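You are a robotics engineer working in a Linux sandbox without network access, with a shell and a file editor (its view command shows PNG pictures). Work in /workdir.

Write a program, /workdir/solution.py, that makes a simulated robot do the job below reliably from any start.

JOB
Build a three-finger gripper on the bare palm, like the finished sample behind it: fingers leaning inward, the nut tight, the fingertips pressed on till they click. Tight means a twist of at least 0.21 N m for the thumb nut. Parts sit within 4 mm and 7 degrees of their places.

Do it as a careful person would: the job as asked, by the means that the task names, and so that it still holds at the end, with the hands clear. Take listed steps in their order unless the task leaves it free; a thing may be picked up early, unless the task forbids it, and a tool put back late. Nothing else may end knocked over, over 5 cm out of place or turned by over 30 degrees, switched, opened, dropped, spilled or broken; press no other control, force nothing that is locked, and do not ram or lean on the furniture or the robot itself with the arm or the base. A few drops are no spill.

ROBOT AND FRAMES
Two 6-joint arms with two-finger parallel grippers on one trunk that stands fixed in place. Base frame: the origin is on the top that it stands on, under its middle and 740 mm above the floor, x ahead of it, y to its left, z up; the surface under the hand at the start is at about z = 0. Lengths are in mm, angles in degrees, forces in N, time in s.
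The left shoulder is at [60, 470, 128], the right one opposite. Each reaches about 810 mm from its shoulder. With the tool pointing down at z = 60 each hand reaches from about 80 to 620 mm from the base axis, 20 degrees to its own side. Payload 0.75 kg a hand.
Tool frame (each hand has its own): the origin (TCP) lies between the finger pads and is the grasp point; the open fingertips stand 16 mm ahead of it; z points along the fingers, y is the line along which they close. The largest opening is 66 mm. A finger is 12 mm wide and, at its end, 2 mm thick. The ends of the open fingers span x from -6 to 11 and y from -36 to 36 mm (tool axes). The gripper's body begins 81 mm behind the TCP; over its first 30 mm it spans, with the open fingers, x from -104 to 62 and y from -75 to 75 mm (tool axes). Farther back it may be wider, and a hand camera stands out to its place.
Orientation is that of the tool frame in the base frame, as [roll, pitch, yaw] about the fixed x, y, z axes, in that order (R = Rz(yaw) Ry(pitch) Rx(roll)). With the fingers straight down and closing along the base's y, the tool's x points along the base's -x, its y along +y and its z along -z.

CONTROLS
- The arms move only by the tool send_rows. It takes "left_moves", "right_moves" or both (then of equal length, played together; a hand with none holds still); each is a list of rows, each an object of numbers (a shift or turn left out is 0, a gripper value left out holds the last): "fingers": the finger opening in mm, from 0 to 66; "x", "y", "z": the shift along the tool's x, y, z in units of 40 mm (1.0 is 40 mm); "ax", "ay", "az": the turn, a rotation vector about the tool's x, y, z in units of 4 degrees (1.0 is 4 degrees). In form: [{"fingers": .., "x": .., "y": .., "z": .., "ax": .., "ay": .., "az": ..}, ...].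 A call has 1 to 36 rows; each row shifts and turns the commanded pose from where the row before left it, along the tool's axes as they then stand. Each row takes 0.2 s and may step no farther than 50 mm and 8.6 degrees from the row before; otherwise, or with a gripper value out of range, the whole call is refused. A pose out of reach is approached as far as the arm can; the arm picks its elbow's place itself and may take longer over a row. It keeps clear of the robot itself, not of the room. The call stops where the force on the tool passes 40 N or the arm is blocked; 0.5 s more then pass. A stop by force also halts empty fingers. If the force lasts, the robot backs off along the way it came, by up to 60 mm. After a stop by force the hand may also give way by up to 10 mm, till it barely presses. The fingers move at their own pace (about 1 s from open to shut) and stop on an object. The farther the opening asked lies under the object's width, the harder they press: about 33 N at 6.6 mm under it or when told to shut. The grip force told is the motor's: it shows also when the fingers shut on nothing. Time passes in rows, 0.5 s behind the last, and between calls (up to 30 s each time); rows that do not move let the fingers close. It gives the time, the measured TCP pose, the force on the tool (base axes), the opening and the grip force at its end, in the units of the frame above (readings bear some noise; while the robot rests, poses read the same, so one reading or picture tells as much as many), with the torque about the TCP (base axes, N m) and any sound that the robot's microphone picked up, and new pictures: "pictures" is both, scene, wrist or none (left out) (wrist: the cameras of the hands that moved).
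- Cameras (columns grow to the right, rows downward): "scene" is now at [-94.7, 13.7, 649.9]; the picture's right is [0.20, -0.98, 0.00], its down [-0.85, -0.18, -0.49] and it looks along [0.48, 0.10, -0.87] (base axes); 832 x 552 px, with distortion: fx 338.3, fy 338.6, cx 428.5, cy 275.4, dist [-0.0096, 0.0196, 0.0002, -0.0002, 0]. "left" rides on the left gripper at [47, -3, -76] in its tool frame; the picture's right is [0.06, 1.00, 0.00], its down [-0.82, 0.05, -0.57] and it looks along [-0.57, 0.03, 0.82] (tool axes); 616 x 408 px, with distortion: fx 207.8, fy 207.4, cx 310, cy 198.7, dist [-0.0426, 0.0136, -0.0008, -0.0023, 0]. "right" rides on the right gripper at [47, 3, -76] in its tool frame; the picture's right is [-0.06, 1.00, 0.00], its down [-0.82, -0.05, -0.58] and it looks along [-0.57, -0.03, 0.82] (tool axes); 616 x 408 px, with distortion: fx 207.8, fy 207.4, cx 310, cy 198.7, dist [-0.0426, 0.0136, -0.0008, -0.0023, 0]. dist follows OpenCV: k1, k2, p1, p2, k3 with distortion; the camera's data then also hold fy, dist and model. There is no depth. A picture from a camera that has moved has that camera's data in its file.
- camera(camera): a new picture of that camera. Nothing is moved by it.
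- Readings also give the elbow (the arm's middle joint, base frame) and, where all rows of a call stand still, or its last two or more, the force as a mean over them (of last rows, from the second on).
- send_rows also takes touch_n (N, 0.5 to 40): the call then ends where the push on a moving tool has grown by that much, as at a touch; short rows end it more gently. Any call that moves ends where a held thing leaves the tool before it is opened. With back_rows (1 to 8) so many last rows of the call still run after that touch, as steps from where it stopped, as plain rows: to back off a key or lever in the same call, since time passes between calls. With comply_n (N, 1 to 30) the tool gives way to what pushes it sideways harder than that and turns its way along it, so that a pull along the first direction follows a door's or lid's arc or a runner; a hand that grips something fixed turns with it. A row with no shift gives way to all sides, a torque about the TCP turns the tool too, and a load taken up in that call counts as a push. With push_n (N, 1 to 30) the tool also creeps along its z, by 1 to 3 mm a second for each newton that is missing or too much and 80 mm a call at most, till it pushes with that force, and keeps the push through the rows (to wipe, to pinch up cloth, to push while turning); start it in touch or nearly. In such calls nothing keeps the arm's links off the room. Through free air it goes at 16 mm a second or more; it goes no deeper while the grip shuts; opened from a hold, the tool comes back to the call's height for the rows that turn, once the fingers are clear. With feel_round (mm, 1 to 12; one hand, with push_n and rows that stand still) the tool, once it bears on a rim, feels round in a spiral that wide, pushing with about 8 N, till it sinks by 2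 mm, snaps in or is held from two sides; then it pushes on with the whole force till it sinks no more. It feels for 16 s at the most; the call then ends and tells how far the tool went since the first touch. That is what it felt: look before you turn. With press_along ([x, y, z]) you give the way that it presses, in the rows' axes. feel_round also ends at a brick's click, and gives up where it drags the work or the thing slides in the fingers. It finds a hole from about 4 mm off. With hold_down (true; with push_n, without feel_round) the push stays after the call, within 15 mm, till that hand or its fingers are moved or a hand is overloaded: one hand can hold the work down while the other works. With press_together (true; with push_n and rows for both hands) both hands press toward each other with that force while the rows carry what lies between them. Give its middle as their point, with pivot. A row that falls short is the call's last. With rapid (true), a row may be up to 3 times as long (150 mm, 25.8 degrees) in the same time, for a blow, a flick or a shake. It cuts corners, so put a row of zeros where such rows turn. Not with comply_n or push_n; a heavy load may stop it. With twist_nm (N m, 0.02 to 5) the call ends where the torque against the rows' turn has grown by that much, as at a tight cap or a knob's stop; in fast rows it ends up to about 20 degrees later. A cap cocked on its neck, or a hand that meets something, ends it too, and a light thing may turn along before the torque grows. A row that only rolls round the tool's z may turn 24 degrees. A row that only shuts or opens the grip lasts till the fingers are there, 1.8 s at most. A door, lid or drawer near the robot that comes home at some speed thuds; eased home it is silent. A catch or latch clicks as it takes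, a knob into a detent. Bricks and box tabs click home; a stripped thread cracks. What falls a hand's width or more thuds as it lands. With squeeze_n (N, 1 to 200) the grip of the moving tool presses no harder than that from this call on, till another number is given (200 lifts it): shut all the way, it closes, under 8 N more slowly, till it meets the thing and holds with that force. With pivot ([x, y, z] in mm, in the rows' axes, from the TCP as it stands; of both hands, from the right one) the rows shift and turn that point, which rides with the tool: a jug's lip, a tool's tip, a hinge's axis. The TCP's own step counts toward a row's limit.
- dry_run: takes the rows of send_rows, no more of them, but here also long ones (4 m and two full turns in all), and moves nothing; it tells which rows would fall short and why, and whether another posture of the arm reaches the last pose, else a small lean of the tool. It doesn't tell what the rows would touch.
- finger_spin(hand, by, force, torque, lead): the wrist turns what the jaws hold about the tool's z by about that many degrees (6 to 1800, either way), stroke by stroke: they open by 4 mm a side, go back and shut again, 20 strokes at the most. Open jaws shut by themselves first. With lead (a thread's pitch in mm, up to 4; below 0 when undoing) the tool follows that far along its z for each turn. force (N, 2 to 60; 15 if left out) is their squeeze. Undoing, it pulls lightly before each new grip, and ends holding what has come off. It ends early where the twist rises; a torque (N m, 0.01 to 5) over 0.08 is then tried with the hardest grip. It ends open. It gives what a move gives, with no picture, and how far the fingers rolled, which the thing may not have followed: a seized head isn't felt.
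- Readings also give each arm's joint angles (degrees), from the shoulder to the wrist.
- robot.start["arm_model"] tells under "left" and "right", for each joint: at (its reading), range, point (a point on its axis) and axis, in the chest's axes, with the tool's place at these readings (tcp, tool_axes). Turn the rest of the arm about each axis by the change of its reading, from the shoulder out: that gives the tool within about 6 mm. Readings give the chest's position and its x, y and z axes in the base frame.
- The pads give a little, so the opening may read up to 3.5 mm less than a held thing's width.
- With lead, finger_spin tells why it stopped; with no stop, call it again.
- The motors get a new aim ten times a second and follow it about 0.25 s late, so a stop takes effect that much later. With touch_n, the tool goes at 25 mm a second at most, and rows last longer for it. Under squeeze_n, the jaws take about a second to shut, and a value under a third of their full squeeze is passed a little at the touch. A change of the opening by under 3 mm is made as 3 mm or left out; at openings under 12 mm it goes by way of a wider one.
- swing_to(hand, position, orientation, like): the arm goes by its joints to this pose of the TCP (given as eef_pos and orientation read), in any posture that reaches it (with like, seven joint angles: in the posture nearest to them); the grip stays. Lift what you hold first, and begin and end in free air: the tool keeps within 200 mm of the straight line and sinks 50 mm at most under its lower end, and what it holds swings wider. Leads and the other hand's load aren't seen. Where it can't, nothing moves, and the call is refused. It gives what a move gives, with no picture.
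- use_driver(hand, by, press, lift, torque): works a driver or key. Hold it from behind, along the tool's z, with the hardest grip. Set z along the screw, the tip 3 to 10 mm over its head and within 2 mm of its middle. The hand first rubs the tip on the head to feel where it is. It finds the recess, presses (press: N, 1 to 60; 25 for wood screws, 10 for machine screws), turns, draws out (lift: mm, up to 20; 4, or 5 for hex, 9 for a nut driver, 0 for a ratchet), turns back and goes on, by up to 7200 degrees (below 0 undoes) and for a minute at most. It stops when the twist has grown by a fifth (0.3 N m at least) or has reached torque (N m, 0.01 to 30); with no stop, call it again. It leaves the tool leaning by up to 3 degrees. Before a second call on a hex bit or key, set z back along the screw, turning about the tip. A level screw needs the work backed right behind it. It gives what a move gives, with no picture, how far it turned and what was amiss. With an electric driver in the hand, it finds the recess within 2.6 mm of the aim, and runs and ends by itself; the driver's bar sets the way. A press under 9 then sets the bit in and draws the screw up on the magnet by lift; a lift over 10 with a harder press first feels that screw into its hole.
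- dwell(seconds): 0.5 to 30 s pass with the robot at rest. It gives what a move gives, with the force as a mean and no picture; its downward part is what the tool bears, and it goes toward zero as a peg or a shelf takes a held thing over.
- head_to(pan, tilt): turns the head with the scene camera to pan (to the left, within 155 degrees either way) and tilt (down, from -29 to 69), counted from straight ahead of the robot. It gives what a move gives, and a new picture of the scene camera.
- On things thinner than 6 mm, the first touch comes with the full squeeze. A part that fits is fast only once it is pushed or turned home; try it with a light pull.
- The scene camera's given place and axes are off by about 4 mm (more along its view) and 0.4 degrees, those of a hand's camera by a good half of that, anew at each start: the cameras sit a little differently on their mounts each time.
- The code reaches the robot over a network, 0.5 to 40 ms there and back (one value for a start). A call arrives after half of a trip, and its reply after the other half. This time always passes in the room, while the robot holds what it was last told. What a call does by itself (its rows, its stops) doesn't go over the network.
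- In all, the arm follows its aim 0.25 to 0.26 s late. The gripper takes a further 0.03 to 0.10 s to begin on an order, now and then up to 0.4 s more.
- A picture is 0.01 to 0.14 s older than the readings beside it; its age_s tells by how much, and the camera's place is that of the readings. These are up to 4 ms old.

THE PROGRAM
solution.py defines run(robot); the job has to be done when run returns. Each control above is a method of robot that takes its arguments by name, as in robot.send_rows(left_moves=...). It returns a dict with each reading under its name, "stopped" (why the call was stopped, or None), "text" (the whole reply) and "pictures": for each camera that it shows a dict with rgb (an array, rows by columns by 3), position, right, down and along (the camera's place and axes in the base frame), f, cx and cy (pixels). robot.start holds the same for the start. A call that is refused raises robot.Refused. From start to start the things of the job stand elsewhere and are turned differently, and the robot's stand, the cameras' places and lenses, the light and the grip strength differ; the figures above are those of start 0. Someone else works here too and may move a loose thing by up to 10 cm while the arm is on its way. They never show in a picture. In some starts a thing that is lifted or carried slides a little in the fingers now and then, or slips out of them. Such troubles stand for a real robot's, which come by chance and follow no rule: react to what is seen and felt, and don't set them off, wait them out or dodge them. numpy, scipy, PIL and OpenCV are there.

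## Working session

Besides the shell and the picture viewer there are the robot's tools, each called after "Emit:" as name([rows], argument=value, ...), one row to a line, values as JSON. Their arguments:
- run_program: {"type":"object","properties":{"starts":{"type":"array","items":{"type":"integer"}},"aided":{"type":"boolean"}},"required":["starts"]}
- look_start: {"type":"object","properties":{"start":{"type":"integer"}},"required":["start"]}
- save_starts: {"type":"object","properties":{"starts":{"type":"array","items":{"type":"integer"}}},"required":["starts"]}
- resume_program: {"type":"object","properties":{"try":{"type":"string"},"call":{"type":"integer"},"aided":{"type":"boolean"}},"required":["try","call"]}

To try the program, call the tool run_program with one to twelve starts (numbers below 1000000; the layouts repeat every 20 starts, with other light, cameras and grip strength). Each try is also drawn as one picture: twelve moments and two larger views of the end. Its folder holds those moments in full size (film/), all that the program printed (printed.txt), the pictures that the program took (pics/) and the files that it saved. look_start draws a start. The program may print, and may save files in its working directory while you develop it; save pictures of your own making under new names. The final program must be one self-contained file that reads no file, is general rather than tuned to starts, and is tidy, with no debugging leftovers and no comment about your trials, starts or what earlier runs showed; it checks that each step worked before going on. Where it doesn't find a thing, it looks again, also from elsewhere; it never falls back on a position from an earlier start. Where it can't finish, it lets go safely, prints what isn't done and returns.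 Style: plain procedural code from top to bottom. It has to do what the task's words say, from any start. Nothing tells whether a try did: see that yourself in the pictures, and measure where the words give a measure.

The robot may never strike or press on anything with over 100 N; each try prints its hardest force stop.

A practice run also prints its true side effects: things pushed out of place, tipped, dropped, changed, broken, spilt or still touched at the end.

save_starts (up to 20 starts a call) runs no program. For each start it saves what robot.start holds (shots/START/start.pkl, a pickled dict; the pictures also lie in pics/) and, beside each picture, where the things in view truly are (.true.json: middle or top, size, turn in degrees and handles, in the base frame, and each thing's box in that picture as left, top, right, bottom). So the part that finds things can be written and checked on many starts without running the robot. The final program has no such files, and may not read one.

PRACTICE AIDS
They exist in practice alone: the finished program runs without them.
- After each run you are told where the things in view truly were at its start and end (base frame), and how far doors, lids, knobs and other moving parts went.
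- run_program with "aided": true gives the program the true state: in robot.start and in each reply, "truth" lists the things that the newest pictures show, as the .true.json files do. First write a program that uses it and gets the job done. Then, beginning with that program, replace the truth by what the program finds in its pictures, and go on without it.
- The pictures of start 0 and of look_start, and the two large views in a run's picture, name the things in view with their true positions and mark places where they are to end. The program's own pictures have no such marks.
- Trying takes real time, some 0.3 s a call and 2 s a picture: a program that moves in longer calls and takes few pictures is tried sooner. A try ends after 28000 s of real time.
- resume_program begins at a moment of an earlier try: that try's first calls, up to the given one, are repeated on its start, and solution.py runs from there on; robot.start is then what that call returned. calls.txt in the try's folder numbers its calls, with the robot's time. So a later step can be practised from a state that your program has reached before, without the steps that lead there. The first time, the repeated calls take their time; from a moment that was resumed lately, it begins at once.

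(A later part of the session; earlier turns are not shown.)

```bash
cd /workdir; export OMP_NUM_THREADS=1 OPENBLAS_NUM_THREADS=1; cat dev/x_trace.py dev/x_drop.py dev/show.sh dev/pic.py; python3 dev/sum.py -v runs/023_start140 | cut -c1-220 | head -80
```

```text
# ================= development tracer (not part of the final program)
import pickle, time, os, sys
np.set_printoptions(suppress=True, precision=2, linewidth=220)
_T = Record(out=None, n=0, depth=0, cell=None, pics=0, last=None, truth=[], keys=0, t0=time.time())
def log(*a):
    if _T.out is None: _T.out = open("out.txt", "w")
    print("%3d" % _T.n + " " * _T.depth, *[round(float(x), 2) if isinstance(x, (float, np.floating)) else x for x in a], file=_T.out, flush=True)
class Spy:
    def __init__(self, robot): self._r = robot; self.start = robot.start; self.Refused = robot.Refused
    def __getattr__(self, name):
        f = getattr(self._r, name)
        def call(**k):
            _T.n += 1
            if _T.n > 1250 or time.time() - _T.t0 > 2500: log("WATCHDOG"); raise SystemExit("watchdog")
            r = f(**k); _T.last = r
            if r.get("pictures"): print(_T.n, file=open("picmap.txt", "a"))
            if r.get("pictures") and r.get("truth"): _T.truth = r["truth"]["things"] if isinstance(r["truth"], dict) else r["truth"]
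            if "heard" in r["text"] and not _T.keys: _T.keys = 1; log("keys", [(a, b) for a, b in r.items() if "heard" in a or "sound" in a])
            notes = [l for l in r["text"].split("\n") if l and not any(l.startswith(p) for p in ("left_", "right_", "clock", "chest", "head pan", "truth")) and "picture" not in l.lower()[:12]]
            notes = [l for l in notes if any(w in l.lower() for w in ("click", "thud", "crack", "sound", "heard", "stop", "slip", "left the", "felt", "roll", "twist", "short"))]
            notes = [l for l in notes if "stops so far" not in l]
            if notes: log("   >>", name, {a: b for a, b in k.items() if "moves" not in a}, " | ".join(notes)[:500])
            return r
        return call
_KIND = {'gripper palm': 'palm', 'clamp plate': 'plate', 'knuckle': 'knuckle', 'gripper finger': 'finger', 'thumb nut': 'nut', 'rubber fingertip': 'tip', 'finger holder': 'holder'}
_MID = {'palm': (0, 0, 48), 'plate': (0, 0, 11), 'knuckle': (-8, 0, 19), 'finger': (-3.5, 0, 49), 'nut': (0, 0, 7.5), 'tip': (0, 0, 13.5), 'holder': (0, 0, 12)}
def true_of(thing):
    m = place(thing.pose, _MID[thing.kind])
    c = [t for t in _T.truth if _KIND.get(t["name"]) == thing.kind]
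    return min(c, key=lambda t: norm(np.array(t["centre"]) - m)) if c else None
def err_of(thing):
    t = true_of(thing)
    return place(thing.pose, _MID[thing.kind]) - t["centre"] if t else np.full(3, np.nan)
def _snap(view, groups, others, name):
    U = [project(view, visible_edges(view, b, others)[:, :3]) for b in groups]
    A = np.vstack(U + [project(view, place(b[0][1], b[0][0].corners)) for b in groups])
    x0, y0 = np.clip(A.min(0) - 20, 0, view.size - 40).astype(int); x1, y1 = np.clip(A.max(0) + 20, 40, view.size).astype(int)
    x1, y1 = max(x1, x0 + 40), max(y1, y0 + 40)
    s = 480 / max(x1 - x0, y1 - y0)
    im = cv2.resize((255 * (view.rgb[y0:y1, x0:x1, ::-1] / 255.) ** 0.75).astype(np.uint8), None, fx=s, fy=s, interpolation=cv2.INTER_CUBIC)
    for u, col in zip(U, itertools.cycle([(0, 0, 255), (0, 255, 255)])):
        for p in u: cv2.circle(im, tuple(np.round(((p - [x0, y0] + 0.5) * s - 0.5) * 8).astype(int)), 7, col, -1, cv2.LINE_AA, 3)
    cv2.putText(im, "%d %s" % (_T.n, name), (4, 16), 0, 0.5, (255, 255, 255), 1)
    _T.pics += 1
    cv2.imwrite("f%03d_%03d_%s.jpg" % (_T.n, _T.pics, name), im)
def _wrap(name, after=None, before=None, quiet=False):
    f = globals()[name]
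    def g(*a, **k):
        pre = before(*a, **k) if before else None
        if not quiet: _T.depth += 1
        try:
            r = f(*a, **k)
        except Trouble as e:
            if not getattr(e, "seen", 0): log("TROUBLE in", name, ":", e); e.seen = 1
            raise
        finally:
            if not quiet: _T.depth -= 1
        if after: after(r, pre, *a, **k)
        return r
    globals()[name] = g
def _state(cell):
    arms = {s: {k: v for k, v in vars(a).items() if k not in ("robot", "held", "grasp")} for s, a in cell.arms.items()}
    idx = lambda t: next((i for i, o in enumerate(cell.things) if o is t), None)
    for s, a in cell.arms.items():
        arms[s]["held"] = idx(a.held); arms[s]["grasp"] = a.grasp
    return dict(n=_T.n, arms=arms, things=[(t.kind, t.pose, idx(t.on)) for t in cell.things], fast=[t.fast for t in cell.things], scene_error=cell.scene_error,
                extra={k: v for k, v in vars(cell).items() if k not in ("robot", "arms", "things", "palm", "scene_error")})
def checkpoint(cell): pickle.dump(_state(cell), open("state%03d.pkl" % _T.n, "wb"))
def restore(robot, st):
    cell = Record(robot=robot, scene_error=st["scene_error"], **st["extra"]); _T.n = st["n"]
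    cell.things = [make_thing(k, p) for k, p, _ in st["things"]]
    for t, (_, _, on) in zip(cell.things, st["things"]): t.on = None if on is None else cell.things[on]
    cell.arms = {s: Record(robot=robot, **a) for s, a in st["arms"].items()}
    for a in cell.arms.values(): a.held = None if a.held is None else cell.things[a.held]
    for t, f in zip(cell.things, st["fast"]): t.fast = f
    cell.palm = of_kind(cell, "palm")[0]; _T.cell = cell
    return cell
def _tr(r, pre, cell, view, thing, doubt, reach, yaws=(0,)):
    if view.size[0] > 700 and r.share > 0.5: return
    log("track", thing.kind, "share %.2f amt %.0f cover %.2f" % (r.share, r.amount, r.cover), np.r_[(r.pose - thing.pose)[:3, 3], to_step(r.change)[3:]])
    g = with_load(cell, thing); _snap(view, [moved(bodies_of(g), r.change)], all_but(cell, g), thing.kind)
_wrap("track", _tr, quiet=True)
def _sg(r, pre, arm, view):
    v = Record(**{**vars(view), "hand": view.hand[:2]}); b = [(arm.held.shape, arm.held.pose)]
    f = fit_edges(v, b, [], arm.held.pose, [1e-3] * 6, reaches=(1.5,))
    log("grip", "share %.2f amt %.0f" % (f.share, f.amount), "change", to_step(arm.grip @ inv(pre))[[0, 2, 4]], "vs plan", to_step(arm.grip @ arm.grasp.pose), "open", arm.opening); _snap(v, [b], [], "grip")
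_wrap("see_grip", _sg, lambda arm, view: arm.grip, quiet=True)
def _sb(r, pre, cell, carry):
    if _T.truth:
        R = tool_pose(carry.arm)[:3, :3].T
        log("relerr", carry.seat.kind, R @ (err_of(carry.arm.held) - err_of(carry.seat.host)), "host", R @ err_of(carry.seat.host))
_wrap("see_both", _sb, quiet=True)
_wrap("see_nut", lambda r, pre, cell, arm, nut: log("nut height", r, "palm", cell.palm.pose[:2, 3], heading(cell.palm.pose[:2, 0]), true_of(nut) and true_of(nut)["centre"]), quiet=True)
_wrap("roll", lambda r, pre, arm, d: log("roll", round(d), "twist", "%.3f" % arm.twist, "q6", arm.q[5], "open", arm.opening, "F", arm.force, "off", (tool_pose(arm) - over_stud(_T.cell, arm, 0))[:3, 3]), quiet=True)
_wrap("calibrate_mount", lambda r, pre, arm, view: log("mount", *r), quiet=True)
_wrap("make_cell", lambda r, pre, robot: setattr(_T, "cell", r), quiet=True)
_wrap("stroke", lambda r, pre, cell, arm, h, tw: log("STROKE", h, "TIGHT" if is_tight(tw) else ""))
def _nd(r, pre, arm, goal, point): sys._getframe(2).f_code.co_name == "lower" or log("nudge", pre, "->", miss_of(arm, goal, point), "F", arm.force)
_wrap("nudge", _nd, lambda arm, goal, point: miss_of(arm, goal, point)[:3], quiet=True)
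_wrap("solve_biases", lambda r, pre, cell, *a: log("misfit", r, np.r_[cell.arms["left"].bias, cell.arms["right"].bias]), quiet=True)
def _pl(r, pre, cell, things, seats):
    if r.cost == np.inf: return log("TROUBLE in plan : nothing")
    log("plan", r.thing.kind, r.side, "pitch", r.grasp.pitch, "w", r.grasp.width, "cost", r.cost, "from", r.start[:3, 3], "to", r.end[:3, 3], "seat" if r.seat else "RELAY", "tilt %.0f>%.0f" % (angle_between(r.start[:3, 2], UP), angle_between(r.end[:3, 2], UP)), "%.1fs" % (time.process_time() - pre), "real %.0fs" % (time.time() - _T.t0))
_wrap("plan", _pl, lambda cell, *a: (checkpoint(cell), time.process_time())[1])
def _sv(r, pre, cell): log("survey", "; ".join("%s%s %.0f %.0f %.0f/%.0f" % (t.kind, "*" if t.on else "", *t.pose[:2, 3], heading(t.pose[:2, 0]), angle_between(t.pose[:3, 2], UP)) for t in cell.things[3:]))
_wrap("survey", _sv)
def _fs(r, pre, cell, view, thing, seat):
    log("seatfit", thing.kind, "share %.2f cover %.2f" % (r.share, r.cover), r.off, r.sits); _snap(view, [[(thing.shape, r.pose)]], all_but(cell, [thing]), "seat")
_wrap("fit_seat", _fs, quiet=True)
def _cs(r, pre, cell, arm, thing, seat): log("SEATED", thing.kind, true_of(thing) and (true_of(thing)["centre"], true_of(thing)["tilt"]))
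_wrap("check_seated", _cs)
_wrap("lower", lambda r, pre, carry, h: log("lower", round(h, 1), "at", offset_from_seat(carry), "rot", miss_of(carry.arm, over_seat(carry, 0), np.zeros(3))[3:], "F", carry.arm.force), quiet=True)
for _n in ("pick", "mount", "put_down", "calibrate", "line_up", "let_go", "tighten", "press_home", "back_off", "inspect", "look_around", "examine", "shove"):
    if _n in globals(): _wrap(_n, before=(lambda n: lambda *a, **k: log(n))(_n))
_wrap("travel", quiet=True)
def _fl(r, pre, cell, arm, thing):
    v = _T.view; f = fit_edges(v, bodies_of([thing]), all_but(cell, [thing]), thing.pose, [1e-3] * 6, reaches=(1.5,))
    log("first", thing.kind, "share %.2f" % f.share, middle_of(thing).round(), "tilt %.0f" % angle_between(thing.pose[:3, 2], UP))
    if not thing.on and thing.pose[2, 2] < 0.95 or pre[2, 2] < 0.95: _snap(v, [bodies_of([thing])], all_but(cell, [thing]), "first")
_wrap("first_look", _fl, lambda cell, arm, thing: thing.pose, quiet=True)
_wrap("wrist_view", lambda r, pre, *a, **k: setattr(_T, "view", r), quiet=True)
_wrap("approach", lambda r, pre, *a: r or log("TROUBLE in approach : replan"))
_SENDS = []
def _sd(r, pre, arm, aims, **o):
    _SENDS.append(dict(n=_T.n, side=arm.side, q0=pre[0], a0=pre[1], aims=[joints(arm, a) for a in aims], q1=arm.q, F=arm.force, held=arm.held and arm.held.kind, o=o))
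_wrap("send", _sd, lambda arm, aims, **o: (arm.q, joints(arm, arm.aim)), quiet=True)
_run = run
def run(robot):
    try: _run(Spy(robot))
    finally: pickle.dump(_SENDS, open("sends.pkl", "wb")); log("END real %.0fs" % (time.time() - _T.t0), "clock", _T.last and _T.last.get("clock"))


# ================= development only: lets parts fall on purpose to try the recovery
_D = Record(rng=None, count=0, kinds=[])
_move_joints = move_joints
def move_joints(arm, goals, pace=30.0):
    caller = sys._getframe(1).f_code.co_name
    if _D.rng is None:
        _D.rng = np.random.default_rng(int(abs(arm.robot.start["pictures"]["scene"]["position"][0]) * 1000) + int(arm.robot.start["pictures"]["scene"]["rgb"].sum()) % 1000)
    if caller == "travel" and arm.held and _D.count < 4 and arm.held.kind not in _D.kinds and _D.rng.random() < DROP_P[arm.held.kind]:
        _D.count += 1; _D.kinds.append(arm.held.kind)
        way = [arm.q + arm.bias] + list(goals)
        length = np.r_[0, np.cumsum([norm(place(links(arm, b)[2], (0, 0, 0)) - place(links(arm, a)[2], (0, 0, 0))) for a, b in zip(way, way[1:])])]
        at = _D.rng.random() * length[-1]; i = np.searchsorted(length, at) - 1
        _move_joints(arm, way[1:i + 1] + [way[i] + (way[i + 1] - way[i]) * (at - length[i]) / (length[i + 1] - length[i])], pace)
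        log("TROUBLE in TEST : drop", arm.held.kind, tool_pose(arm)[:3, 3].round())
        set_jaws(arm, arm.grasp.width + 10); set_jaws(arm, 0)
        e = Trouble("test drop of the " + arm.held.kind); e.seen = 1
        raise e
    return _move_joints(arm, goals, pace)
DROP_P = dict(knuckle=0.25, plate=0.3, nut=0.5, finger=0.4, tip=0.5)
#!/bin/bash
# show.sh run from to
awk -v a=$2 -v b=$3 '$1>=a && $1<=b' /workdir/runs/${1/_/_start}/out.txt | grep -v "stops so far.*N$" | grep -Ev "${4:-nudge|track palm}" | sed -E 's/survey stand[^;]*; sample[^;]*;/survey/; s/ +/ /g; s/\[ /[/g' | cut -c1-${5:-200}
#!/usr/bin/env python3
"""pic.py run:call[:x0,y0,x1,y1] ... -> /tmp/m.png  (nearest picture at or before a tracer call; or run:fNNN[:name] for overlays)"""
import sys,glob,json,cv2,numpy as np,re,os
def pic_at(d,n):
    if isinstance(n,str) and n[0]=='p': return glob.glob(d+'/pics/%03d_*.png'%int(n[1:]))[0],int(n[1:])
    n=int(n)
    fs=sorted(glob.glob(d+'/pics/*.png'),key=lambda f:int(f.split('/')[-1].split('_')[0])); fs=[f for f in fs if not f.split('/')[-1].startswith('000')]
    c=[int(l) for l in open(d+'/picmap.txt')][:len(fs)]
    i=max(j for j in range(len(fs)) if c[j]<=n); return fs[i],c[i]
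def rundir(s): 
    a,b=s.split('_') if 'start' not in s else (s,None)
    return '/workdir/runs/'+(s if b is None else a+'_start'+b)
if __name__=='__main__':
    ims=[]
    for a in sys.argv[1:]:
        p=a.split(':'); d=rundir(p[0])
        if p[1][0]=='f':
            for f in sorted(glob.glob(d+'/'+p[1]+'*'+(p[2] if len(p)>2 else '')+'*.jpg')): ims.append(cv2.imread(f))
            continue
        f,c=pic_at(d,p[1]); im=cv2.imread(f); print(a,f.split('/')[-1],c)
        if len(p)>2: x0,y0,x1,y1=map(int,p[2].split(',')); im=im[y0:y1,x0:x1]
        elif 'scene' in f: im=im[40:400,170:700]
        ims.append((255*(im/255.)**0.7).astype(np.uint8)); 
        H=int(os.environ.get('H',300)); ims[-1]=cv2.resize(ims[-1],(int(im.shape[1]*H/im.shape[0]),H),interpolation=cv2.INTER_CUBIC if H>im.shape[0] else cv2.INTER_AREA)
        cv2.putText(ims[-1],'%s:%d'%(p[0][-3:],c),(4,16),0,0.5,(255,255,255),1)
    H=int(os.environ.get('H',300)); ims=[cv2.resize(i,(int(i.shape[1]*H/i.shape[0]),H),interpolation=cv2.INTER_AREA) for i in ims]
    rows=[[]]
    for i in ims:
        if sum(j.shape[1] for j in rows[-1])+i.shape[1]>1400: rows.append([])
        rows[-1].append(i)
    W=max(sum(j.shape[1] for j in r) for r in rows)
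    cv2.imwrite('/tmp/m.png',np.vstack([np.pad(np.hstack(r),((0,0),(0,W-sum(j.shape[1] for j in r)),(0,0))) for r in rows]))
== runs/023_start140
; 29 knuckle r p0  !!43 TEST : drop knuckle [ 279. -242. 237.] <heard: thud>
; 49 knuckle r p0  | 24 17 15 12 7 3 -1(7N) OK
; 76 knuckle r p0  | 25/0.9 18/1.6 15 9 6 1 1(9N) OK
; 103 knuckle l p0 RELAY 
; 122 knuckle r p0  !!126 first_look : the knuckle is not where it was seen
; 131 knuckle r p0  | 23 18 15 11 4 1(8N) OK
; 156 plate l p15  !!170 TEST : drop plate [268. 142. 142.] <heard: thud>
; 177 plate l p15  | 42/2.3 41 34/0.9 30/0.9 23/0.9 16 11 4 0 -0/0.9(16N) OK
; 206 nut l p15  | 22/1.2 22/0.8 23/1.0 16 10 OK h8.69 s s s h5.59 s s s h2.63 s s ~0.32 s h1.34 ~0.14 s ~0.14 s ~0.14 s h0.95 ~0.15 ~0.29 ~0.37 T h0.84
; 408 finger r p0  !!422 TEST : drop finger [ 441. -220. 131.]
; 430 finger r p45 85>0  !!433 first_look : the finger is not where it was seen
; 438 finger r p45 85>0  !!441 approach : replan
; 441 finger r p-60 105>0  !!446 pick : the finger is not where it was seen
; 451 finger r p45 85>0  !!454 approach : replan
; 454 finger r p-60 105>0  !!459 pick : the finger is not where it was seen
; 465 finger r p90 RELAY 85>85  !!468 first_look : the finger is not where it was seen
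; 474 finger l p-60 105>0  | 30/0.8 26 22 17 17/2.7 17/2.2(6N) 17/1.2(9N) 15/1.5 14/0.9(11N) 14/1.0(11N) | 34/2.1 27/1.6 20/1.8 18/1.2 14/1.3 14/1.9 14/1.6(7N) 14/1.4(7N) 14/1.1(8N) 14/1.1 | 37/1.8 30 23/2.5 22/2.0 20/1.
; 599 finger r p-105 RELAY 105>105  !!602 first_look : the finger is not where it was seen !!608 plan : nothing [608 examine] !!611 first_look : the finger is not where it was seen
; 617 finger r p90 RELAY 85>85  !!620 first_look : the finger is not where it was seen !!626 plan : nothing [626 examine] !!629 first_look : the finger is not where it was seen
; 635 finger r p0 21>0  !!638 first_look : the finger is not where it was seen
642 END real 1111s clock 1110.7
```

```bash
cd /workdir; cat dev/lib.py dev/sum.py; ls runs/023_start140 | head -20; ls runs/023_start140 | wc -l; df -h /workdir | tail -1
```

```text
import json,glob,pickle,sys,time
from core import *
import mont
np.set_printoptions(suppress=True,precision=2,linewidth=200)
def picture(f):
    c=json.load(open(f[:-4]+'.json')); c['rgb']=cv2.imread(f)[...,::-1].copy(); return c
def view_of(f,hand=()):
    c=picture(f); return make_view(c,camera_pose(c),hand)
KIND={'gripper palm':'palm','clamp plate':'plate','knuckle':'knuckle','gripper finger':'finger','thumb nut':'nut','rubber fingertip':'tip','finger holder':'holder'}
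def true_pose(t):
    k=KIND[t['name']];P=shift(*t['centre'])@turn('z',t['yaw'])
    m={'palm':(0,0,48),'plate':(0,0,11),'knuckle':(-8,0,19),'finger':(-3.5,0,49),'nut':(0,0,7.5),'tip':(0,0,13.5),'holder':(0,0,12)}[k]
    P=P@shift(*-np.array(m,float))
    if k=='palm':P=P@turn('z',90)
    return k,P
def draw(view,groups,others=(),scale=4,pad=12,gamma=0.75,box=None):
    U=[project(view,visible_edges(view,b,others)[:,:3]) for b in groups]
    A=np.vstack(U+[project(view,place(b[0][1],b[0][0].corners)) for b in groups])
    x0,y0=np.clip(A.min(0)-pad,0,view.size-20).astype(int);x1,y1=np.clip(A.max(0)+pad,20,view.size).astype(int)
    if box is not None:x0,y0,x1,y1=box
    if scale>50: scale=scale/max(x1-x0,y1-y0)
    im=(255*(view.rgb[y0:y1,x0:x1,::-1]/255.)**gamma).astype(np.uint8)
    im=cv2.resize(im,None,fx=scale,fy=scale,interpolation=cv2.INTER_CUBIC)
    for u,col in zip(U,itertools.cycle([(0,0,255),(0,255,255),(255,0,255),(255,255,0)])):
        for p in u: cv2.circle(im,tuple(np.round(((p-[x0,y0]+0.5)*scale-0.5)*8).astype(int)),6 if scale<2.5 else 8,col,-1,cv2.LINE_AA,3)
    return im
def load_state(f):
    st=pickle.load(open(f,'rb'))
    cell = Record(robot=None, scene_error=st["scene_error"], **st["extra"])
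    cell.things = [make_thing(k, p) for k, p, _ in st["things"]]
    for t, (_, _, on) in zip(cell.things, st["things"]): t.on = None if on is None else cell.things[on]
    cell.arms = {s: Record(robot=None, **a) for s, a in st["arms"].items()}
    for a in cell.arms.values(): a.held = None if a.held is None else cell.things[a.held]
    cell.palm = of_kind(cell, "palm")[0]
    return cell
def rundir(s): return '/workdir/runs/'+s.replace('_','_start')+'/'
def state_at(run,n):
    fs=[f for f in sorted(glob.glob(rundir(run)+'state*.pkl')) if int(f[-7:-4])<=n]
    st=pickle.load(open(fs[-1],'rb')); cell=load_state(fs[-1])
    for t,f in zip(cell.things,st['fast']): t.fast=f
    for a in cell.arms.values(): a.failed=getattr(a,"failed",[])
    cell.refuted={k:[x for x in v if np.ndim(x)==1] for k,v in cell.refuted.items()}
    for k,v in {}.items():
        if not hasattr(cell,k): setattr(cell,k,v)
    return cell
def wrist_at(run,n,opening,close=True):
    """the cell (last checkpoint) and the hand's view at tracer call n"""
    cell=state_at(run,n); s=[s for s in pickle.load(open(rundir(run)+'sends.pkl','rb')) if s['n']<=n][-1]
    arm=cell.arms[s['side']]; eye=(links(arm,s['q1'])[2]@arm.nominal_mount)[:3,3]
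    fs=[f for f in glob.glob(rundir(run)+'pics/*_%s.json'%arm.side) if n<=int(f.split('/')[-1][:3])<n*1.25+20]
    f=min(fs,key=lambda f:norm(json.load(open(f))['position']-eye)); c=picture(f[:-5]+'.png')
    arm.read=camera_pose(c)@inv(arm.nominal_mount); arm.q=joints(arm,arm.read); arm.opening=opening
    v=make_view(c,tool_pose(arm)@arm.mount,jaws_at(tool_pose(arm),opening))
    if close: v.colours['white']=v.colours['grey']
    return cell,arm,v
def sheet(ims,H=300,W=1400):
    ims=[cv2.resize(i,(int(i.shape[1]*H/i.shape[0]),H),interpolation=cv2.INTER_AREA) for i in ims]; rows=[[]]
    for i in ims:
        if sum(j.shape[1] for j in rows[-1])+i.shape[1]>W: rows.append([])
        rows[-1].append(i)
    W=max(sum(j.shape[1] for j in r) for r in rows)
    cv2.imwrite('/tmp/m.png',np.vstack([np.pad(np.hstack(r),((0,0),(0,W-sum(j.shape[1] for j in r)),(0,0))) for r in rows]))
def label(im,s): cv2.putText(im,s,(4,16),0,0.5,(255,255,255),1); return im
def scene_at(run,n):
    cell=state_at(run,n); d=rundir(run)
    ns=[int(l.split()[0]) for l in open(d+'out.txt') if ' survey ' in l]
    fs=[f for f in sorted(glob.glob(d+'pics/*_scene.json')) if '000_' not in f and abs(json.load(open(f))['right'][0])<0.05]
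    c=picture(fs[max(i for i,m in enumerate(ns) if m<=n)][:-5]+'.png')
    return cell,make_view(c,cell.scene_error@camera_pose(c))
def desc(kind,P): return '%s at %s z-axis %s'%(kind,place(P,SHAPES[kind].middle).round(),P[:3,2].round(2))
#!/usr/bin/env python3
"""compact summary of out.txt files: sum.py runs/015* [-v kind]"""
import sys,re
VERB='-v' in sys.argv; args=[a for a in sys.argv[1:] if a!='-v']
for d in args:
    print('==',d); line=''
    def flush():
        global line
        if line: print(line)
        line=''
    for l in open(d+'/out.txt'):
        w=l.split()
        if len(w)<2: continue
        k=w[1]
        if k=='plan':
            if VERB or len(line)>150: flush()
            line+='; %s %s %s p%s %s'%(w[0],w[2],w[3][0],w[5],('RELAY ' if 'RELAY' in l else '')+(l.split('tilt ')[1].split()[0]+' ' if 'tilt' in l and 'tilt 0>0' not in l and not re.search(r'tilt \d>\d ',l) else ''))
        elif k=='line_up': line+=' |'
        elif k=='lower':
            a=[float(x) for x in re.findall(r'-?\d+\.?\d*',l.split('at')[1])]
            if VERB or a[8]>12: line+=' %.0f'%a[2]+('/%.1f'%(a[0]**2+a[1]**2)**.5 if (a[0]**2+a[1]**2)>0.8**2 else '')+('(%.0fN)'%a[8] if a[8]>6 else '')
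        elif k in('inspect','look_around','press_home','examine','shove'): line+=' [%s %s]'%(w[0],k)
        elif k=='SEATED': line+=' OK'
        elif k=='>>' and 'snap' in l: line+=' snap'
        elif k=='>>' and 'stopped' not in l and 'stops so far' not in l: line+=' <%s>'%l.split('}')[-1].strip()[:70]
        elif k=='TROUBLE': line+=' !!%s '%w[0]+' '.join(w[3:])[:60]
        elif k=='nut': line+=' h%s'%w[3]
        elif k=='roll' and float(w[4])>0.13: line+=' ~%.2f'%float(w[4])
        elif k=='STROKE': line+=' T' if 'TIGHT' in l else ' s'
        elif k in('END','WATCHDOG'): flush(); print(l.strip())
    flush()
calls.txt
f008_001_palm.jpg
f010_002_palm.jpg
f012_003_palm.jpg
f014_004_palm.jpg
f016_005_palm.jpg
f020_006_palm.jpg
f022_007_palm.jpg
f024_008_palm.jpg
f026_009_palm.jpg
f028_010_palm.jpg
f032_011_knuckle.jpg
f034_012_knuckle.jpg
f042_013_grip.jpg
f052_014_knuckle.jpg
f054_015_knuckle.jpg
f061_016_grip.jpg
f063_017_grip.jpg
f063_018_palm.jpg
f068_019_grip.jpg
158
/dev/vda        252G  4.3G   77G   6% /
```

```bash
cd /workdir; export OMP_NUM_THREADS=1 OPENBLAS_NUM_THREADS=1; dev/show.sh 023_140 420 645 "nudge|track palm|lower|grip|back_off|line_up" 210 | head -90; H=270 python3 dev/pic.py 023_140:428 023_140:433 023_140:441 023_140:f441 023_140:446 023_140:f446 023_140:454 023_140:468
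```

```text
421 mount
422 TROUBLE in TEST : drop finger [441. -220. 131.]
430 survey palm 279 -66 21/0; knuckle* 241 -36 141/0; nut* 279 -66 21/0; holder 474 -285 113/0; finger* 494 -336 -67/0; finger* 472 -285 -67/0; tip 190 -229 -0/0; tip 320 -299 0/0; tip 331 -202 -0/0; knuckle* 2
430 plan finger right pitch 45 w 18.0 cost 14.48 from [458.21 -215.51 10.5 ] to [271.07 -114.17 65.81] seat tilt 85>0 3.2s real 592s
433 track finger share 0.22 amt 25 cover 0.82 [-4.87 -2.04 0.13 -0.04 -0.19 -0.16]
433 TROUBLE in first_look : the finger is not where it was seen
438 survey palm 279 -66 21/0; knuckle* 241 -36 141/0; nut* 279 -66 21/0; holder 474 -285 113/0; finger* 494 -336 -67/0; finger* 472 -285 -67/0; tip 190 -229 -0/0; tip 320 -299 0/0; tip 331 -202 -0/0; knuckle* 2
438 plan finger right pitch 45 w 18.0 cost 14.47 from [459.54 -217.75 10.5 ] to [271.07 -114.17 65.81] seat tilt 85>0 3.1s real 617s
441 track finger share 0.35 amt 30 cover 0.87 [-6.62 -3.21 0.2 -0.16 -0.19 -2.1 ]
441 first finger share 0.49 [428. -179. 9.] tilt 105
441 TROUBLE in approach : replan
441 plan finger right pitch -60 w 18.0 cost 15.88 from [448.04 -222.75 18.14] to [240.89 -35.77 66.11] seat tilt 105>0 2.8s real 628s
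444 track finger share 0.43 amt 39 cover 0.88 [-1.18 -0.52 -0.37 0.45 0.26 -0.97]
444 first finger share 0.42 [428. -179. 9.] tilt 105
444 pick
446 track finger share 0.31 amt 27 cover 0.90 [1.3 -4.63 -0.38 0.53 0.19 -0.45]
446 TROUBLE in pick : the finger is not where it was seen
451 survey palm 279 -66 21/0; knuckle* 241 -36 141/0; nut* 279 -66 21/0; holder 474 -285 113/0; finger* 494 -336 -67/0; finger* 472 -285 -67/0; tip 190 -229 -0/0; tip 320 -299 0/0; tip 331 -202 -0/0; knuckle* 2
451 plan finger right pitch 45 w 18.0 cost 18.48 from [458.44 -216.21 10.52] to [271.07 -114.17 65.81] seat tilt 85>0 3.3s real 650s
454 track finger share 0.33 amt 30 cover 0.86 [-14.17 -5.97 -0.1 0.16 0.04 -7.77]
454 first finger share 0.49 [428. -179. 9.] tilt 105
454 TROUBLE in approach : replan
454 plan finger right pitch -60 w 18.0 cost 19.89 from [447.15 -223.36 18.21] to [240.89 -35.77 66.11] seat tilt 105>0 2.7s real 664s
457 track finger share 0.44 amt 40 cover 0.89 [-0.25 -0.09 -0.21 0.23 0.2 -0.32]
457 first finger share 0.43 [428. -180. 9.] tilt 105
457 pick
459 track finger share 0.30 amt 26 cover 0.88 [2.9 -4.08 -0.48 0.7 0.35 0.41]
459 TROUBLE in pick : the finger is not where it was seen
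465 survey palm 279 -66 21/0; knuckle* 241 -36 141/0; nut* 279 -66 21/0; holder 474 -285 113/0; finger* 494 -336 -67/0; finger* 472 -285 -67/0; tip 190 -229 -0/0; tip 320 -299 0/0; tip 331 -202 -0/0; knuckle* 2
465 plan finger right pitch 90 w 18.0 cost 20.38 from [598.45 -372.92 10.41] to [105.28 -34.72 10.48] RELAY tilt 85>85 2.6s real 693s
468 track finger share 0.09 amt 6 cover 0.00 [-24.76 7.18 0.02 -0.02 -0.02 16.75]
468 TROUBLE in first_look : the finger is not where it was seen
474 survey palm 279 -66 21/0; knuckle* 241 -36 141/0; nut* 279 -66 21/0; holder 474 -285 113/0; finger* 494 -336 -67/0; finger* 472 -285 -67/0; tip 190 -229 -0/0; tip 320 -299 0/0; tip 331 -202 -0/0; knuckle* 2
474 plan finger left pitch -60 w 18.0 cost 18.29 from [463.49 -211.28 18.18] to [271.07 -114.17 65.81] seat tilt 105>0 3.0s real 722s
477 track finger share 0.28 amt 26 cover 0.85 [-9.34 -9.41 0.13 -0.11 -0.08 -0.25]
477 first finger share 0.48 [431. -178. 9.] tilt 105
477 pick
479 track finger share 0.39 amt 34 cover 0.90 [-0.45 0.85 -0.51 0.66 0.55 0.23]
485 mount
532 let_go
535 seatfit finger share 0.08 cover 0.21 [0.09 -0.27 -0.69 -0.51 -0.12 -0.37] False
535 TROUBLE in check_seated : the finger does not sit in its seat
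541 survey palm 277 -64 21/0; knuckle* 239 -33 141/0; nut* 277 -64 21/0; holder 474 -285 113/0; finger* 494 -336 -67/0; finger* 472 -285 -67/0; tip 190 -229 -0/0; tip 320 -299 0/0; tip 331 -202 -0/0; knuckle* 2
541 TROUBLE in plan : nothing
541 examine
544 track finger share 0.18 amt 11 cover 0.00 [-39.37 2.14 0.04 -0.04 0.02 -8.03]
544 TROUBLE in first_look : the finger is not where it was seen
549 survey palm 277 -64 21/0; knuckle* 239 -33 141/0; nut* 277 -64 21/0; holder 474 -285 113/0; finger* 494 -336 -67/0; finger* 472 -285 -67/0; tip 190 -229 -0/0; tip 320 -299 0/0; tip 331 -202 -0/0; knuckle* 2
549 TROUBLE in plan : nothing
549 examine
552 track finger share 0.29 amt 27 cover 0.47 [-35.44 7.96 4.93 -1.9 1.4 -10.89]
552 TROUBLE in first_look : the finger is not where it was seen
557 survey palm 277 -64 21/0; knuckle* 239 -33 141/0; nut* 277 -64 21/0; holder 474 -285 113/0; finger* 494 -336 -67/0; finger* 472 -285 -67/0; tip 190 -229 -0/0; tip 320 -299 0/0; tip 331 -202 -0/0; knuckle* 2
557 TROUBLE in plan : nothing
557 examine
560 track finger share 0.14 amt 12 cover 0.00 [4.74 25.07 0.01 0.01 0.07 21.64]
560 TROUBLE in first_look : the finger is not where it was seen
565 survey palm 277 -64 21/0; knuckle* 239 -33 141/0; nut* 277 -64 21/0; holder 474 -285 113/0; finger* 494 -336 -67/0; finger* 472 -285 -67/0; tip 190 -229 -0/0; tip 320 -299 0/0; tip 331 -202 -0/0; knuckle* 2
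565 TROUBLE in plan : nothing
565 examine
568 track finger share 0.26 amt 29 cover 0.39 [-28.55 14.03 5.01 -3.22 -2.32 -8.77]
568 TROUBLE in first_look : the finger is not where it was seen
573 survey palm 277 -64 21/0; knuckle* 239 -33 141/0; nut* 277 -64 21/0; holder 474 -285 113/0; finger* 494 -336 -67/0; finger* 472 -285 -67/0; tip 190 -229 -0/0; tip 320 -299 0/0; tip 331 -202 -0/0; knuckle* 2
573 TROUBLE in plan : nothing
573 examine
576 track finger share 0.25 amt 23 cover 0.48 [-37.65 8.58 -1.72 -0.15 -0.97 -10.47]
576 TROUBLE in first_look : the finger is not where it was seen
581 survey palm 277 -64 21/0; knuckle* 239 -33 141/0; nut* 277 -64 21/0; holder 474 -285 113/0; finger* 494 -336 -67/0; finger* 472 -285 -67/0; tip 190 -229 -0/0; tip 320 -299 0/0; tip 331 -202 -0/0; knuckle* 2
581 TROUBLE in plan : nothing
581 examine
584 track finger share 0.16 amt 12 cover 0.00 [-39.14 2.11 -0.04 0.07 0.03 -8.92]
584 TROUBLE in first_look : the finger is not where it was seen
590 survey palm 277 -64 21/0; knuckle* 239 -33 141/0; nut* 277 -64 21/0; holder 474 -285 113/0; finger* 494 -336 -67/0; finger* 472 -285 -67/0; tip 190 -229 -0/0; tip 320 -299 0/0; tip 331 -202 -0/0; knuckle* 2
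590 TROUBLE in plan : nothing
590 examine
593 track finger share 0.10 amt 8 cover 0.00 [-46.83 7.98 -0.02 -0.03 0.01 19.15]
593 TROUBLE in first_look : the finger is not where it was seen
599 survey palm 277 -64 21/0; knuckle* 239 -33 141/0; nut* 277 -64 21/0; holder 474 -285 113/0; finger* 494 -336 -67/0; finger* 472 -285 -67/0; tip 190 -229 -0/0; tip 320 -299 0/0; tip 331 -202 -0/0; knuckle* 2
599 plan finger right pitch -105 w 18.0 cost 24.33 from [513.89 -327.83 18.14] to [105.9 -34.1 18.14] RELAY tilt 105>105 2.8s real 976s
602 track finger share 0.08 amt 8 cover 0.00 [11.71 -25.93 -0.03 0.01 -0.05 -11.2 ]
602 TROUBLE in first_look : the finger is not where it was seen
608 survey palm 277 -64 21/0; knuckle* 239 -33 141/0; nut* 277 -64 21/0; holder 474 -285 113/0; finger* 494 -336 -67/0; finger* 472 -285 -67/0; tip 190 -229 -0/0; tip 320 -299 0/0; tip 331 -202 -0/0; knuckle* 2
608 TROUBLE in plan : nothing
608 examine
611 track finger share 0.16 amt 12 cover 0.00 [-45.74 7.43 -0.14 -0.18 0.01 18.04]
611 TROUBLE in first_look : the finger is not where it was seen
617 survey palm 277 -64 21/0; knuckle* 239 -33 141/0; nut* 277 -64 21/0; holder 474 -285 113/0; finger* 494 -336 -67/0; finger* 472 -285 -67/0; tip 190 -229 -0/0; tip 320 -299 0/0; tip 331 -202 -0/0; knuckle* 2
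617 plan finger right pitch 90 w 18.0 cost 20.49 from [598.02 -372.6 10.43] to [105.28 -34.72 10.48] RELAY tilt 85>85 2.8s real 1035s
620 track finger share 0.10 amt 7 cover 0.00 [-27.37 -1.36 0.01 -0.05 0.01 7.18]
620 TROUBLE in first_look : the finger is not where it was seen
023_140:428 465_right.png 421
023_140:433 478_right.png 433
023_140:441 486_right.png 441
023_140:446 491_right.png 446
023_140:454 499_right.png 454
023_140:468 513_right.png 468
```

View /tmp/m.png

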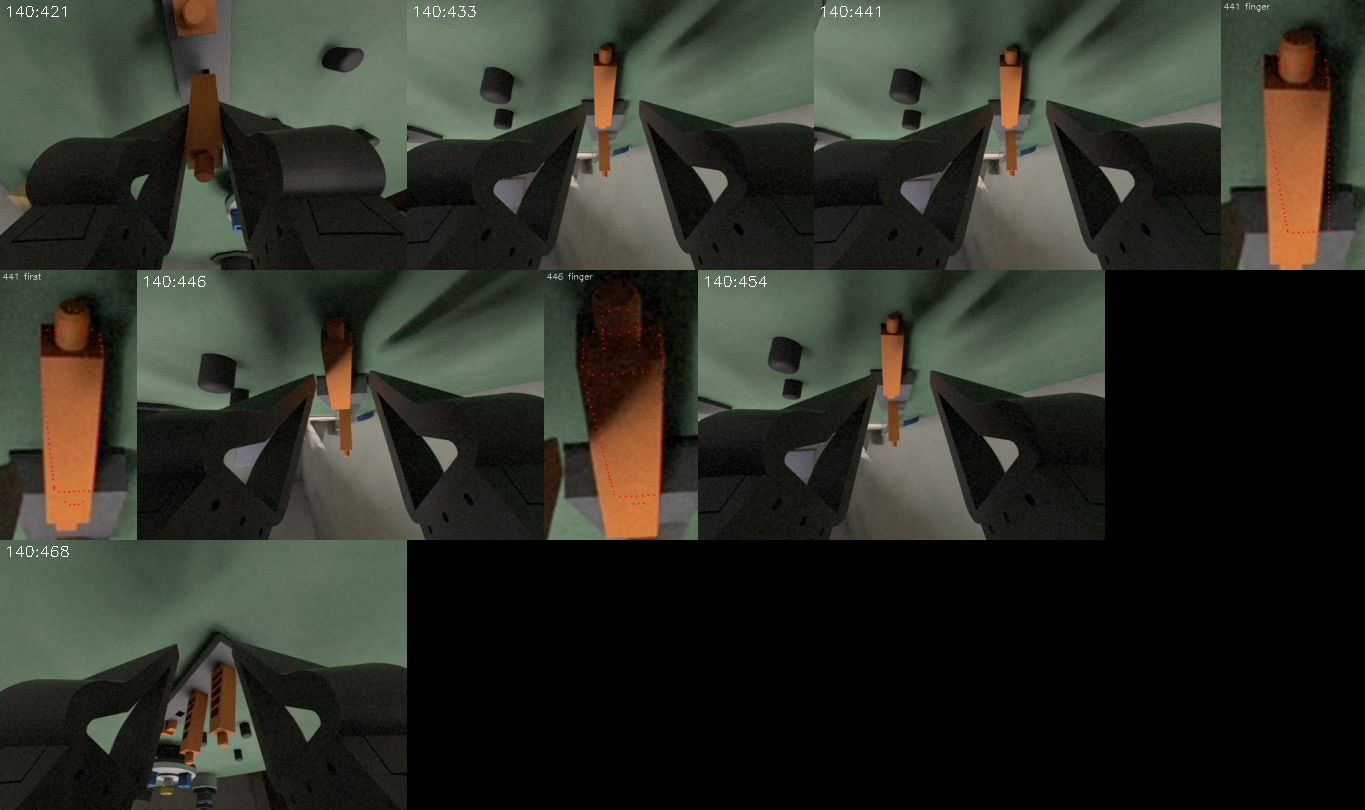

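```bash
cd /workdir; export OMP_NUM_THREADS=1 OPENBLAS_NUM_THREADS=1; for s in 141 142 143 144 145 148 149 150 153; do echo "== $s"; grep -E "TROUBLE|END" runs/023_start$s/out.txt | sed -E 's/ +/ /g; s/TROUBLE in //' | cut -c1-130; done
```

```text
== 141
101 TEST : drop knuckle [ 274. -101. 161.]
175 send : the left arm stopped in row 6 (left hand): the held thing left the tool; the commanded pose is now the measured one
195 TEST : drop nut [277. -63. 157.]
205 approach : replan
420 TEST : drop finger [ 295. -151. 181.]
493 TEST : drop tip [ 265. -108. 221.]
503 approach : replan
560 pick : the tip is not where it was seen
568 approach : replan
613 END real 994s clock 943.1
== 142
 83 TEST : drop knuckle [328. -33. 153.]
158 TEST : drop plate [375. 7. 135.]
209 TEST : drop nut [335. 126. 69.]
220 approach : replan
242 approach : replan
407 TEST : drop finger [ 366. -107. 200.]
620 END real 953s clock 949.4
== 143
 44 TEST : drop knuckle [338. 69. 188.]
195 TEST : drop nut [266. -27. 168.]
216 first_look : the nut is not where it was seen
309 check_seated : the nut does not sit in its seat
329 see_nut : the nut is not on the stud
348 plan : nothing
351 first_look : the nut is not where it was seen
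370 plan : nothing
576 TEST : drop finger [ 410. -271. 234.]
675 TEST : drop tip [136. -97. 107.]
742 approach : replan
742 plan : nothing
749 shove : the tip had to be pushed clear
758 approach : replan
794 END real 1273s clock 1322.3
== 144
295 first_look : the finger is not where it was seen
303 approach : replan
306 approach : replan
320 TEST : drop finger [ 344. -199. 133.]
332 pick : the finger is not where it was seen
396 first_look : the finger is not where it was seen
467 TEST : drop tip [ 99. -178. 90.]
540 END real 949s clock 886.8
== 145
 69 TEST : drop knuckle [369. -31. 218.]
166 TEST : drop plate [384. 43. 118.]
217 TEST : drop nut [402. -7. 138.]
238 travel : the right arm has no clear way
392 TEST : drop finger [ 373. -198. 154.]
402 approach : replan
415 pick : the jaws shut to 0 mm on the finger
423 first_look : the finger is not where it was seen
431 first_look : the finger is not where it was seen
439 first_look : the finger is not where it was seen
447 first_look : the finger is not where it was seen
467 approach : replan
467 plan : nothing
474 shove : the finger had to be pushed clear
493 approach : replan
496 approach : replan
499 approach : replan
502 approach : replan
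505 approach : replan
509 approach : replan
513 approach : replan
516 approach : replan
542 approach : replan
732 END real 1345s clock 1346.8
== 148
 43 TEST : drop knuckle [275. -1. 148.]
 55 pick : the knuckle is not where it was seen
116 plan : nothing
123 approach : replan
123 plan : nothing
129 shove : the knuckle had to be pushed clear
137 approach : replan
140 approach : replan
164 approach : replan
204 approach : replan
244 approach : replan
283 approach : replan
384 TEST : drop nut [305. 218. 122.]
394 approach : replan
417 approach : replan
601 TEST : drop finger [209. -80. 292.]
714 TEST : drop tip [273. 13. 231.]
803 END real 1329s clock 1373.1
== 149
153 TEST : drop nut [335. 76. 109.]
368 TEST : drop finger [ 299. -125. 235.]
484 mount : the finger does not go in
571 mount : the finger does not go in
586 approach : replan
742 TEST : drop tip [ 292. -160. 224.]
813 approach : replan
816 approach : replan
819 first_look : the tip is not where it was seen
827 first_look : the tip is not where it was seen
836 first_look : the tip is not where it was seen
845 approach : replan
917 END real 1379s clock 1354.1
== 150
 20 calibrate : the palm is not where it was seen
 89 TEST : drop knuckle [297. 130. 263.]
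195 TEST : drop nut [456. 246. 80.]
402 TEST : drop finger [ 406. -196. 152.]
412 first_look : the finger is not where it was seen
420 first_look : the finger is not where it was seen
429 first_look : the finger is not where it was seen
476 send : the right arm stopped in row 19 (right hand): the force on the tool passed its limit at 58 N (the readings are from aft
485 approach : replan
488 approach : replan
657 END real 1077s clock 1051.7
== 153
153 approach : replan
388 TEST : drop tip [ 230. -290. 79.]
495 END real 751s clock 716.1
```

```bash
cd /workdir; export OMP_NUM_THREADS=1 OPENBLAS_NUM_THREADS=1; dev/show.sh 023_144 290 400 "nudge|track palm|lower|grip|back_off|line_up|survey" 180 | head -50; dev/show.sh 023_150 1 36 "nudge|lower|grip|back_off|line_up|survey|mount" 180 | head -30; H=250 python3 dev/pic.py 023_144:295 023_144:f295 023_144:f303 023_144:332 023_144:f332 023_144:396 023_144:f396 023_150:20 023_150:f020
```

```text
290 roll -92 twist 0.000 q6 0.24 open 42.2 F [0. 1.2 -0.7] off [0.73 -0.08 22.48]
292 nut height 0.73 palm [162.66 -59.15] 37.71 None
292 plan finger right pitch -45 w 20.0 cost 14.11 from [335.78 -276.05 9. ] to [168.83 -107.65 65.8 ] seat tilt 90>0 9.1s real 468s
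295 track finger share 0.17 amt 8 cover 0.07 [-30.58 24.48 -0.16 -0.15 -0.15 -11.76]
295 TROUBLE in first_look : the finger is not where it was seen
300 plan finger right pitch 0 w 18.0 cost 0.47 from [332.94 -277.4 20.13] to [168.83 -107.65 65.8 ] seat tilt 1>0 1.7s real 489s
303 track finger share 0.54 amt 55 cover 0.83 [6.26 -8.31 0.82 -1.05 -0. -7.51]
303 first finger share 0.79 [367. -222. 59.] tilt 4
303 TROUBLE in approach : replan
303 plan finger right pitch 0 w 18.0 cost 0.57 from [368.96 -222.47 9.99] to [200.79 -30.12 66.33] seat tilt 4>0 1.6s real 501s
306 track finger share 0.66 amt 39 cover 0.83 [1.92 5.13 -2.1 0.7 -0.2 1.01]
306 first finger share 0.74 [368. -221. 53.] tilt 15
306 TROUBLE in approach : replan
306 plan finger right pitch 0 w 18.0 cost 0.9 from [372.93 -212.2 4.72] to [168.83 -107.65 65.8 ] seat tilt 15>0 1.6s real 512s
309 track finger share 0.55 amt 51 cover 0.84 [-2.38 2.04 -0. 0.55 1.39 2.49]
309 first finger share 0.60 [365. -225. 49.] tilt 0
309 pick
311 track finger share 0.55 amt 44 cover 0.87 [-1.03 -1.73 0.05 0.16 -0.13 -0.78]
319 mount
320 TROUBLE in TEST : drop finger [344. -199. 133.]
327 track finger share 0.10 amt 3 cover 0.00 [-11.95 -1.21 -0.09 0. -0. -1.07]
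327 plan finger right pitch 0 w 18.0 cost 0.47 from [334. -278.03 18.12] to [168.83 -107.65 65.8 ] seat tilt 1>0 1.7s real 539s
330 track finger share 0.66 amt 67 cover 0.76 [6.31 -4.99 3.13 0.19 -0.3 -6.37]
330 first finger share 0.69 [341. -280. 66.] tilt 3
330 pick
332 track finger share 0.34 amt 31 cover 0.76 [0.04 0.37 -0.16 0.53 0.2 0.68]
332 TROUBLE in pick : the finger is not where it was seen
337 plan finger right pitch 0 w 18.0 cost 1.53 from [334.53 -277.98 19.74] to [200.79 -30.12 66.33] seat tilt 3>0 1.6s real 560s
340 track finger share 0.57 amt 39 cover 0.73 [5.68 -3.99 -3.15 0.13 2.84 -2.73]
340 first finger share 0.81 [341. -280. 57.] tilt 1
340 pick
342 track finger share 0.67 amt 44 cover 0.77 [0.32 -0.22 -0.1 0.01 0.51 2.23]
348 mount
361 let_go
364 seatfit finger share 0.86 cover 0.88 [0.79 -0.11 -0.34 -0.3 -0.64 0.16] True
364 SEATED finger None
364 plan finger right pitch -60 w 20.0 cost 15.31 from [334.32 -104.45 9.02] to [168.08 -108.11 66.27] seat tilt 90>0 8.5s real 611s
368 track finger share 0.91 amt 159 cover 0.73 [-2.29 0.31 0.81 0.37 0.76 -0.16]
368 first finger share 0.91 [378. -122. 9.] tilt 91
368 pick
370 track finger share 0.88 amt 148 cover 0.73 [-0.44 -0.04 0.84 0.43 0.42 -0.18]
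377 mount
389 let_go
392 seatfit finger share 0.80 cover 0.88 [0.35 0. 1.42 -0.28 -0.38 0.19] True
392 SEATED finger None
392 plan finger right pitch 45 w 20.0 cost 22.64 from [311.15 -339.04 9. ] to [357.49 -243.55 5.89] seat tilt 90>0 4.5s real 661s
396 track finger share 0.13 amt 8 cover 0.06 [-31.09 14.18 -0.07 -0.06 -0.08 1.96]
396 TROUBLE in first_look : the finger is not where it was seen
 5 calibrate
 8 track palm share 0.97 amt 214 cover 0.91 [-7.87 -9.33 -4.38 -0.34 1.9 2. ]
 8 misfit 0.24 [-0.48 -0.47 0.73 1.93 -0.79 0.75 0. 0. -0. -0. 0. -0. ]
 10 track palm share 0.99 amt 194 cover 0.91 [-0.51 0.28 -0.1 -0.26 -0.04 -0.06]
 10 misfit 0.62 [-0.48 -0.52 0.78 1.96 -0.67 0.73 0. 0. 0. 0. -0. 0. ]
 12 track palm share 0.89 amt 228 cover 0.80 [0.92 -1.61 1.18 -0.54 0.2 -0.15]
 12 misfit 0.57 [-0.44 -0.84 1.38 1.89 -0.99 1.55 -0. -0. -0. 0. 0. 0. ]
 14 track palm share 0.91 amt 190 cover 0.84 [-3.84 -0.76 -2.42 0.04 0.53 -0.66]
 14 misfit 1.62 [-0.24 -0.59 0.95 1.62 -1.16 2.19 -0. 0. -0. 0. 0. 0. ]
 16 track palm share 1.00 amt 213 cover 0.91 [0.27 0.44 -0.16 -0.31 -0.07 0.15]
 16 misfit 1.63 [-0.24 -0.62 1. 1.62 -1.15 2.23 -0. 0. 0. 0. 0. -0. ]
 20 track palm share 0.42 amt 82 cover 0.91 [2.05 -24.13 -1.96 -7.16 -0.96 -1.19]
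 20 TROUBLE in calibrate : the palm is not where it was seen
 25 calibrate
 28 track palm share 0.98 amt 218 cover 0.91 [2.88 -5.83 0.19 -0.19 -0.02 -0.24]
 28 misfit 0.23 [-0.42 -0.43 0.66 1.92 -0.76 0.82 -0. -0. 0. -0. -0. 0. ]
 30 track palm share 1.00 amt 195 cover 0.91 [0.35 0.34 -0.26 -0.24 -0.09 -0.04]
 30 misfit 0.64 [-0.42 -0.37 0.52 1.88 -0.55 1.14 -0. 0. -0. 0. 0. -0. ]
 32 track palm share 0.86 amt 218 cover 0.81 [1.43 -2.14 1.44 -0.41 0.07 0.03]
 32 misfit 0.65 [-0.38 -0.87 1.42 1.82 -1.01 1.75 0. -0. -0. -0. 0. 0. ]
 34 track palm share 0.89 amt 186 cover 0.84 [-3.78 -0.34 -2.38 0.03 0.38 -0.58]
 34 misfit 1.58 [-0.19 -0.59 0.94 1.56 -1.13 2.29 -0. -0. -0. 0. 0. -0. ]
 36 track palm share 1.00 amt 216 cover 0.91 [-0.17 0.76 -0.4 -0.23 0.02 0.04]
 36 misfit 1.51 [-0.19 -0.64 1.02 1.56 -1.14 2.28 -0. -0. 0. -0. -0. 0. ]
023_144:295 335_right.png 295
023_144:332 374_right.png 332
023_144:396 441_right.png 396
023_150:20 027_right.png 20
```

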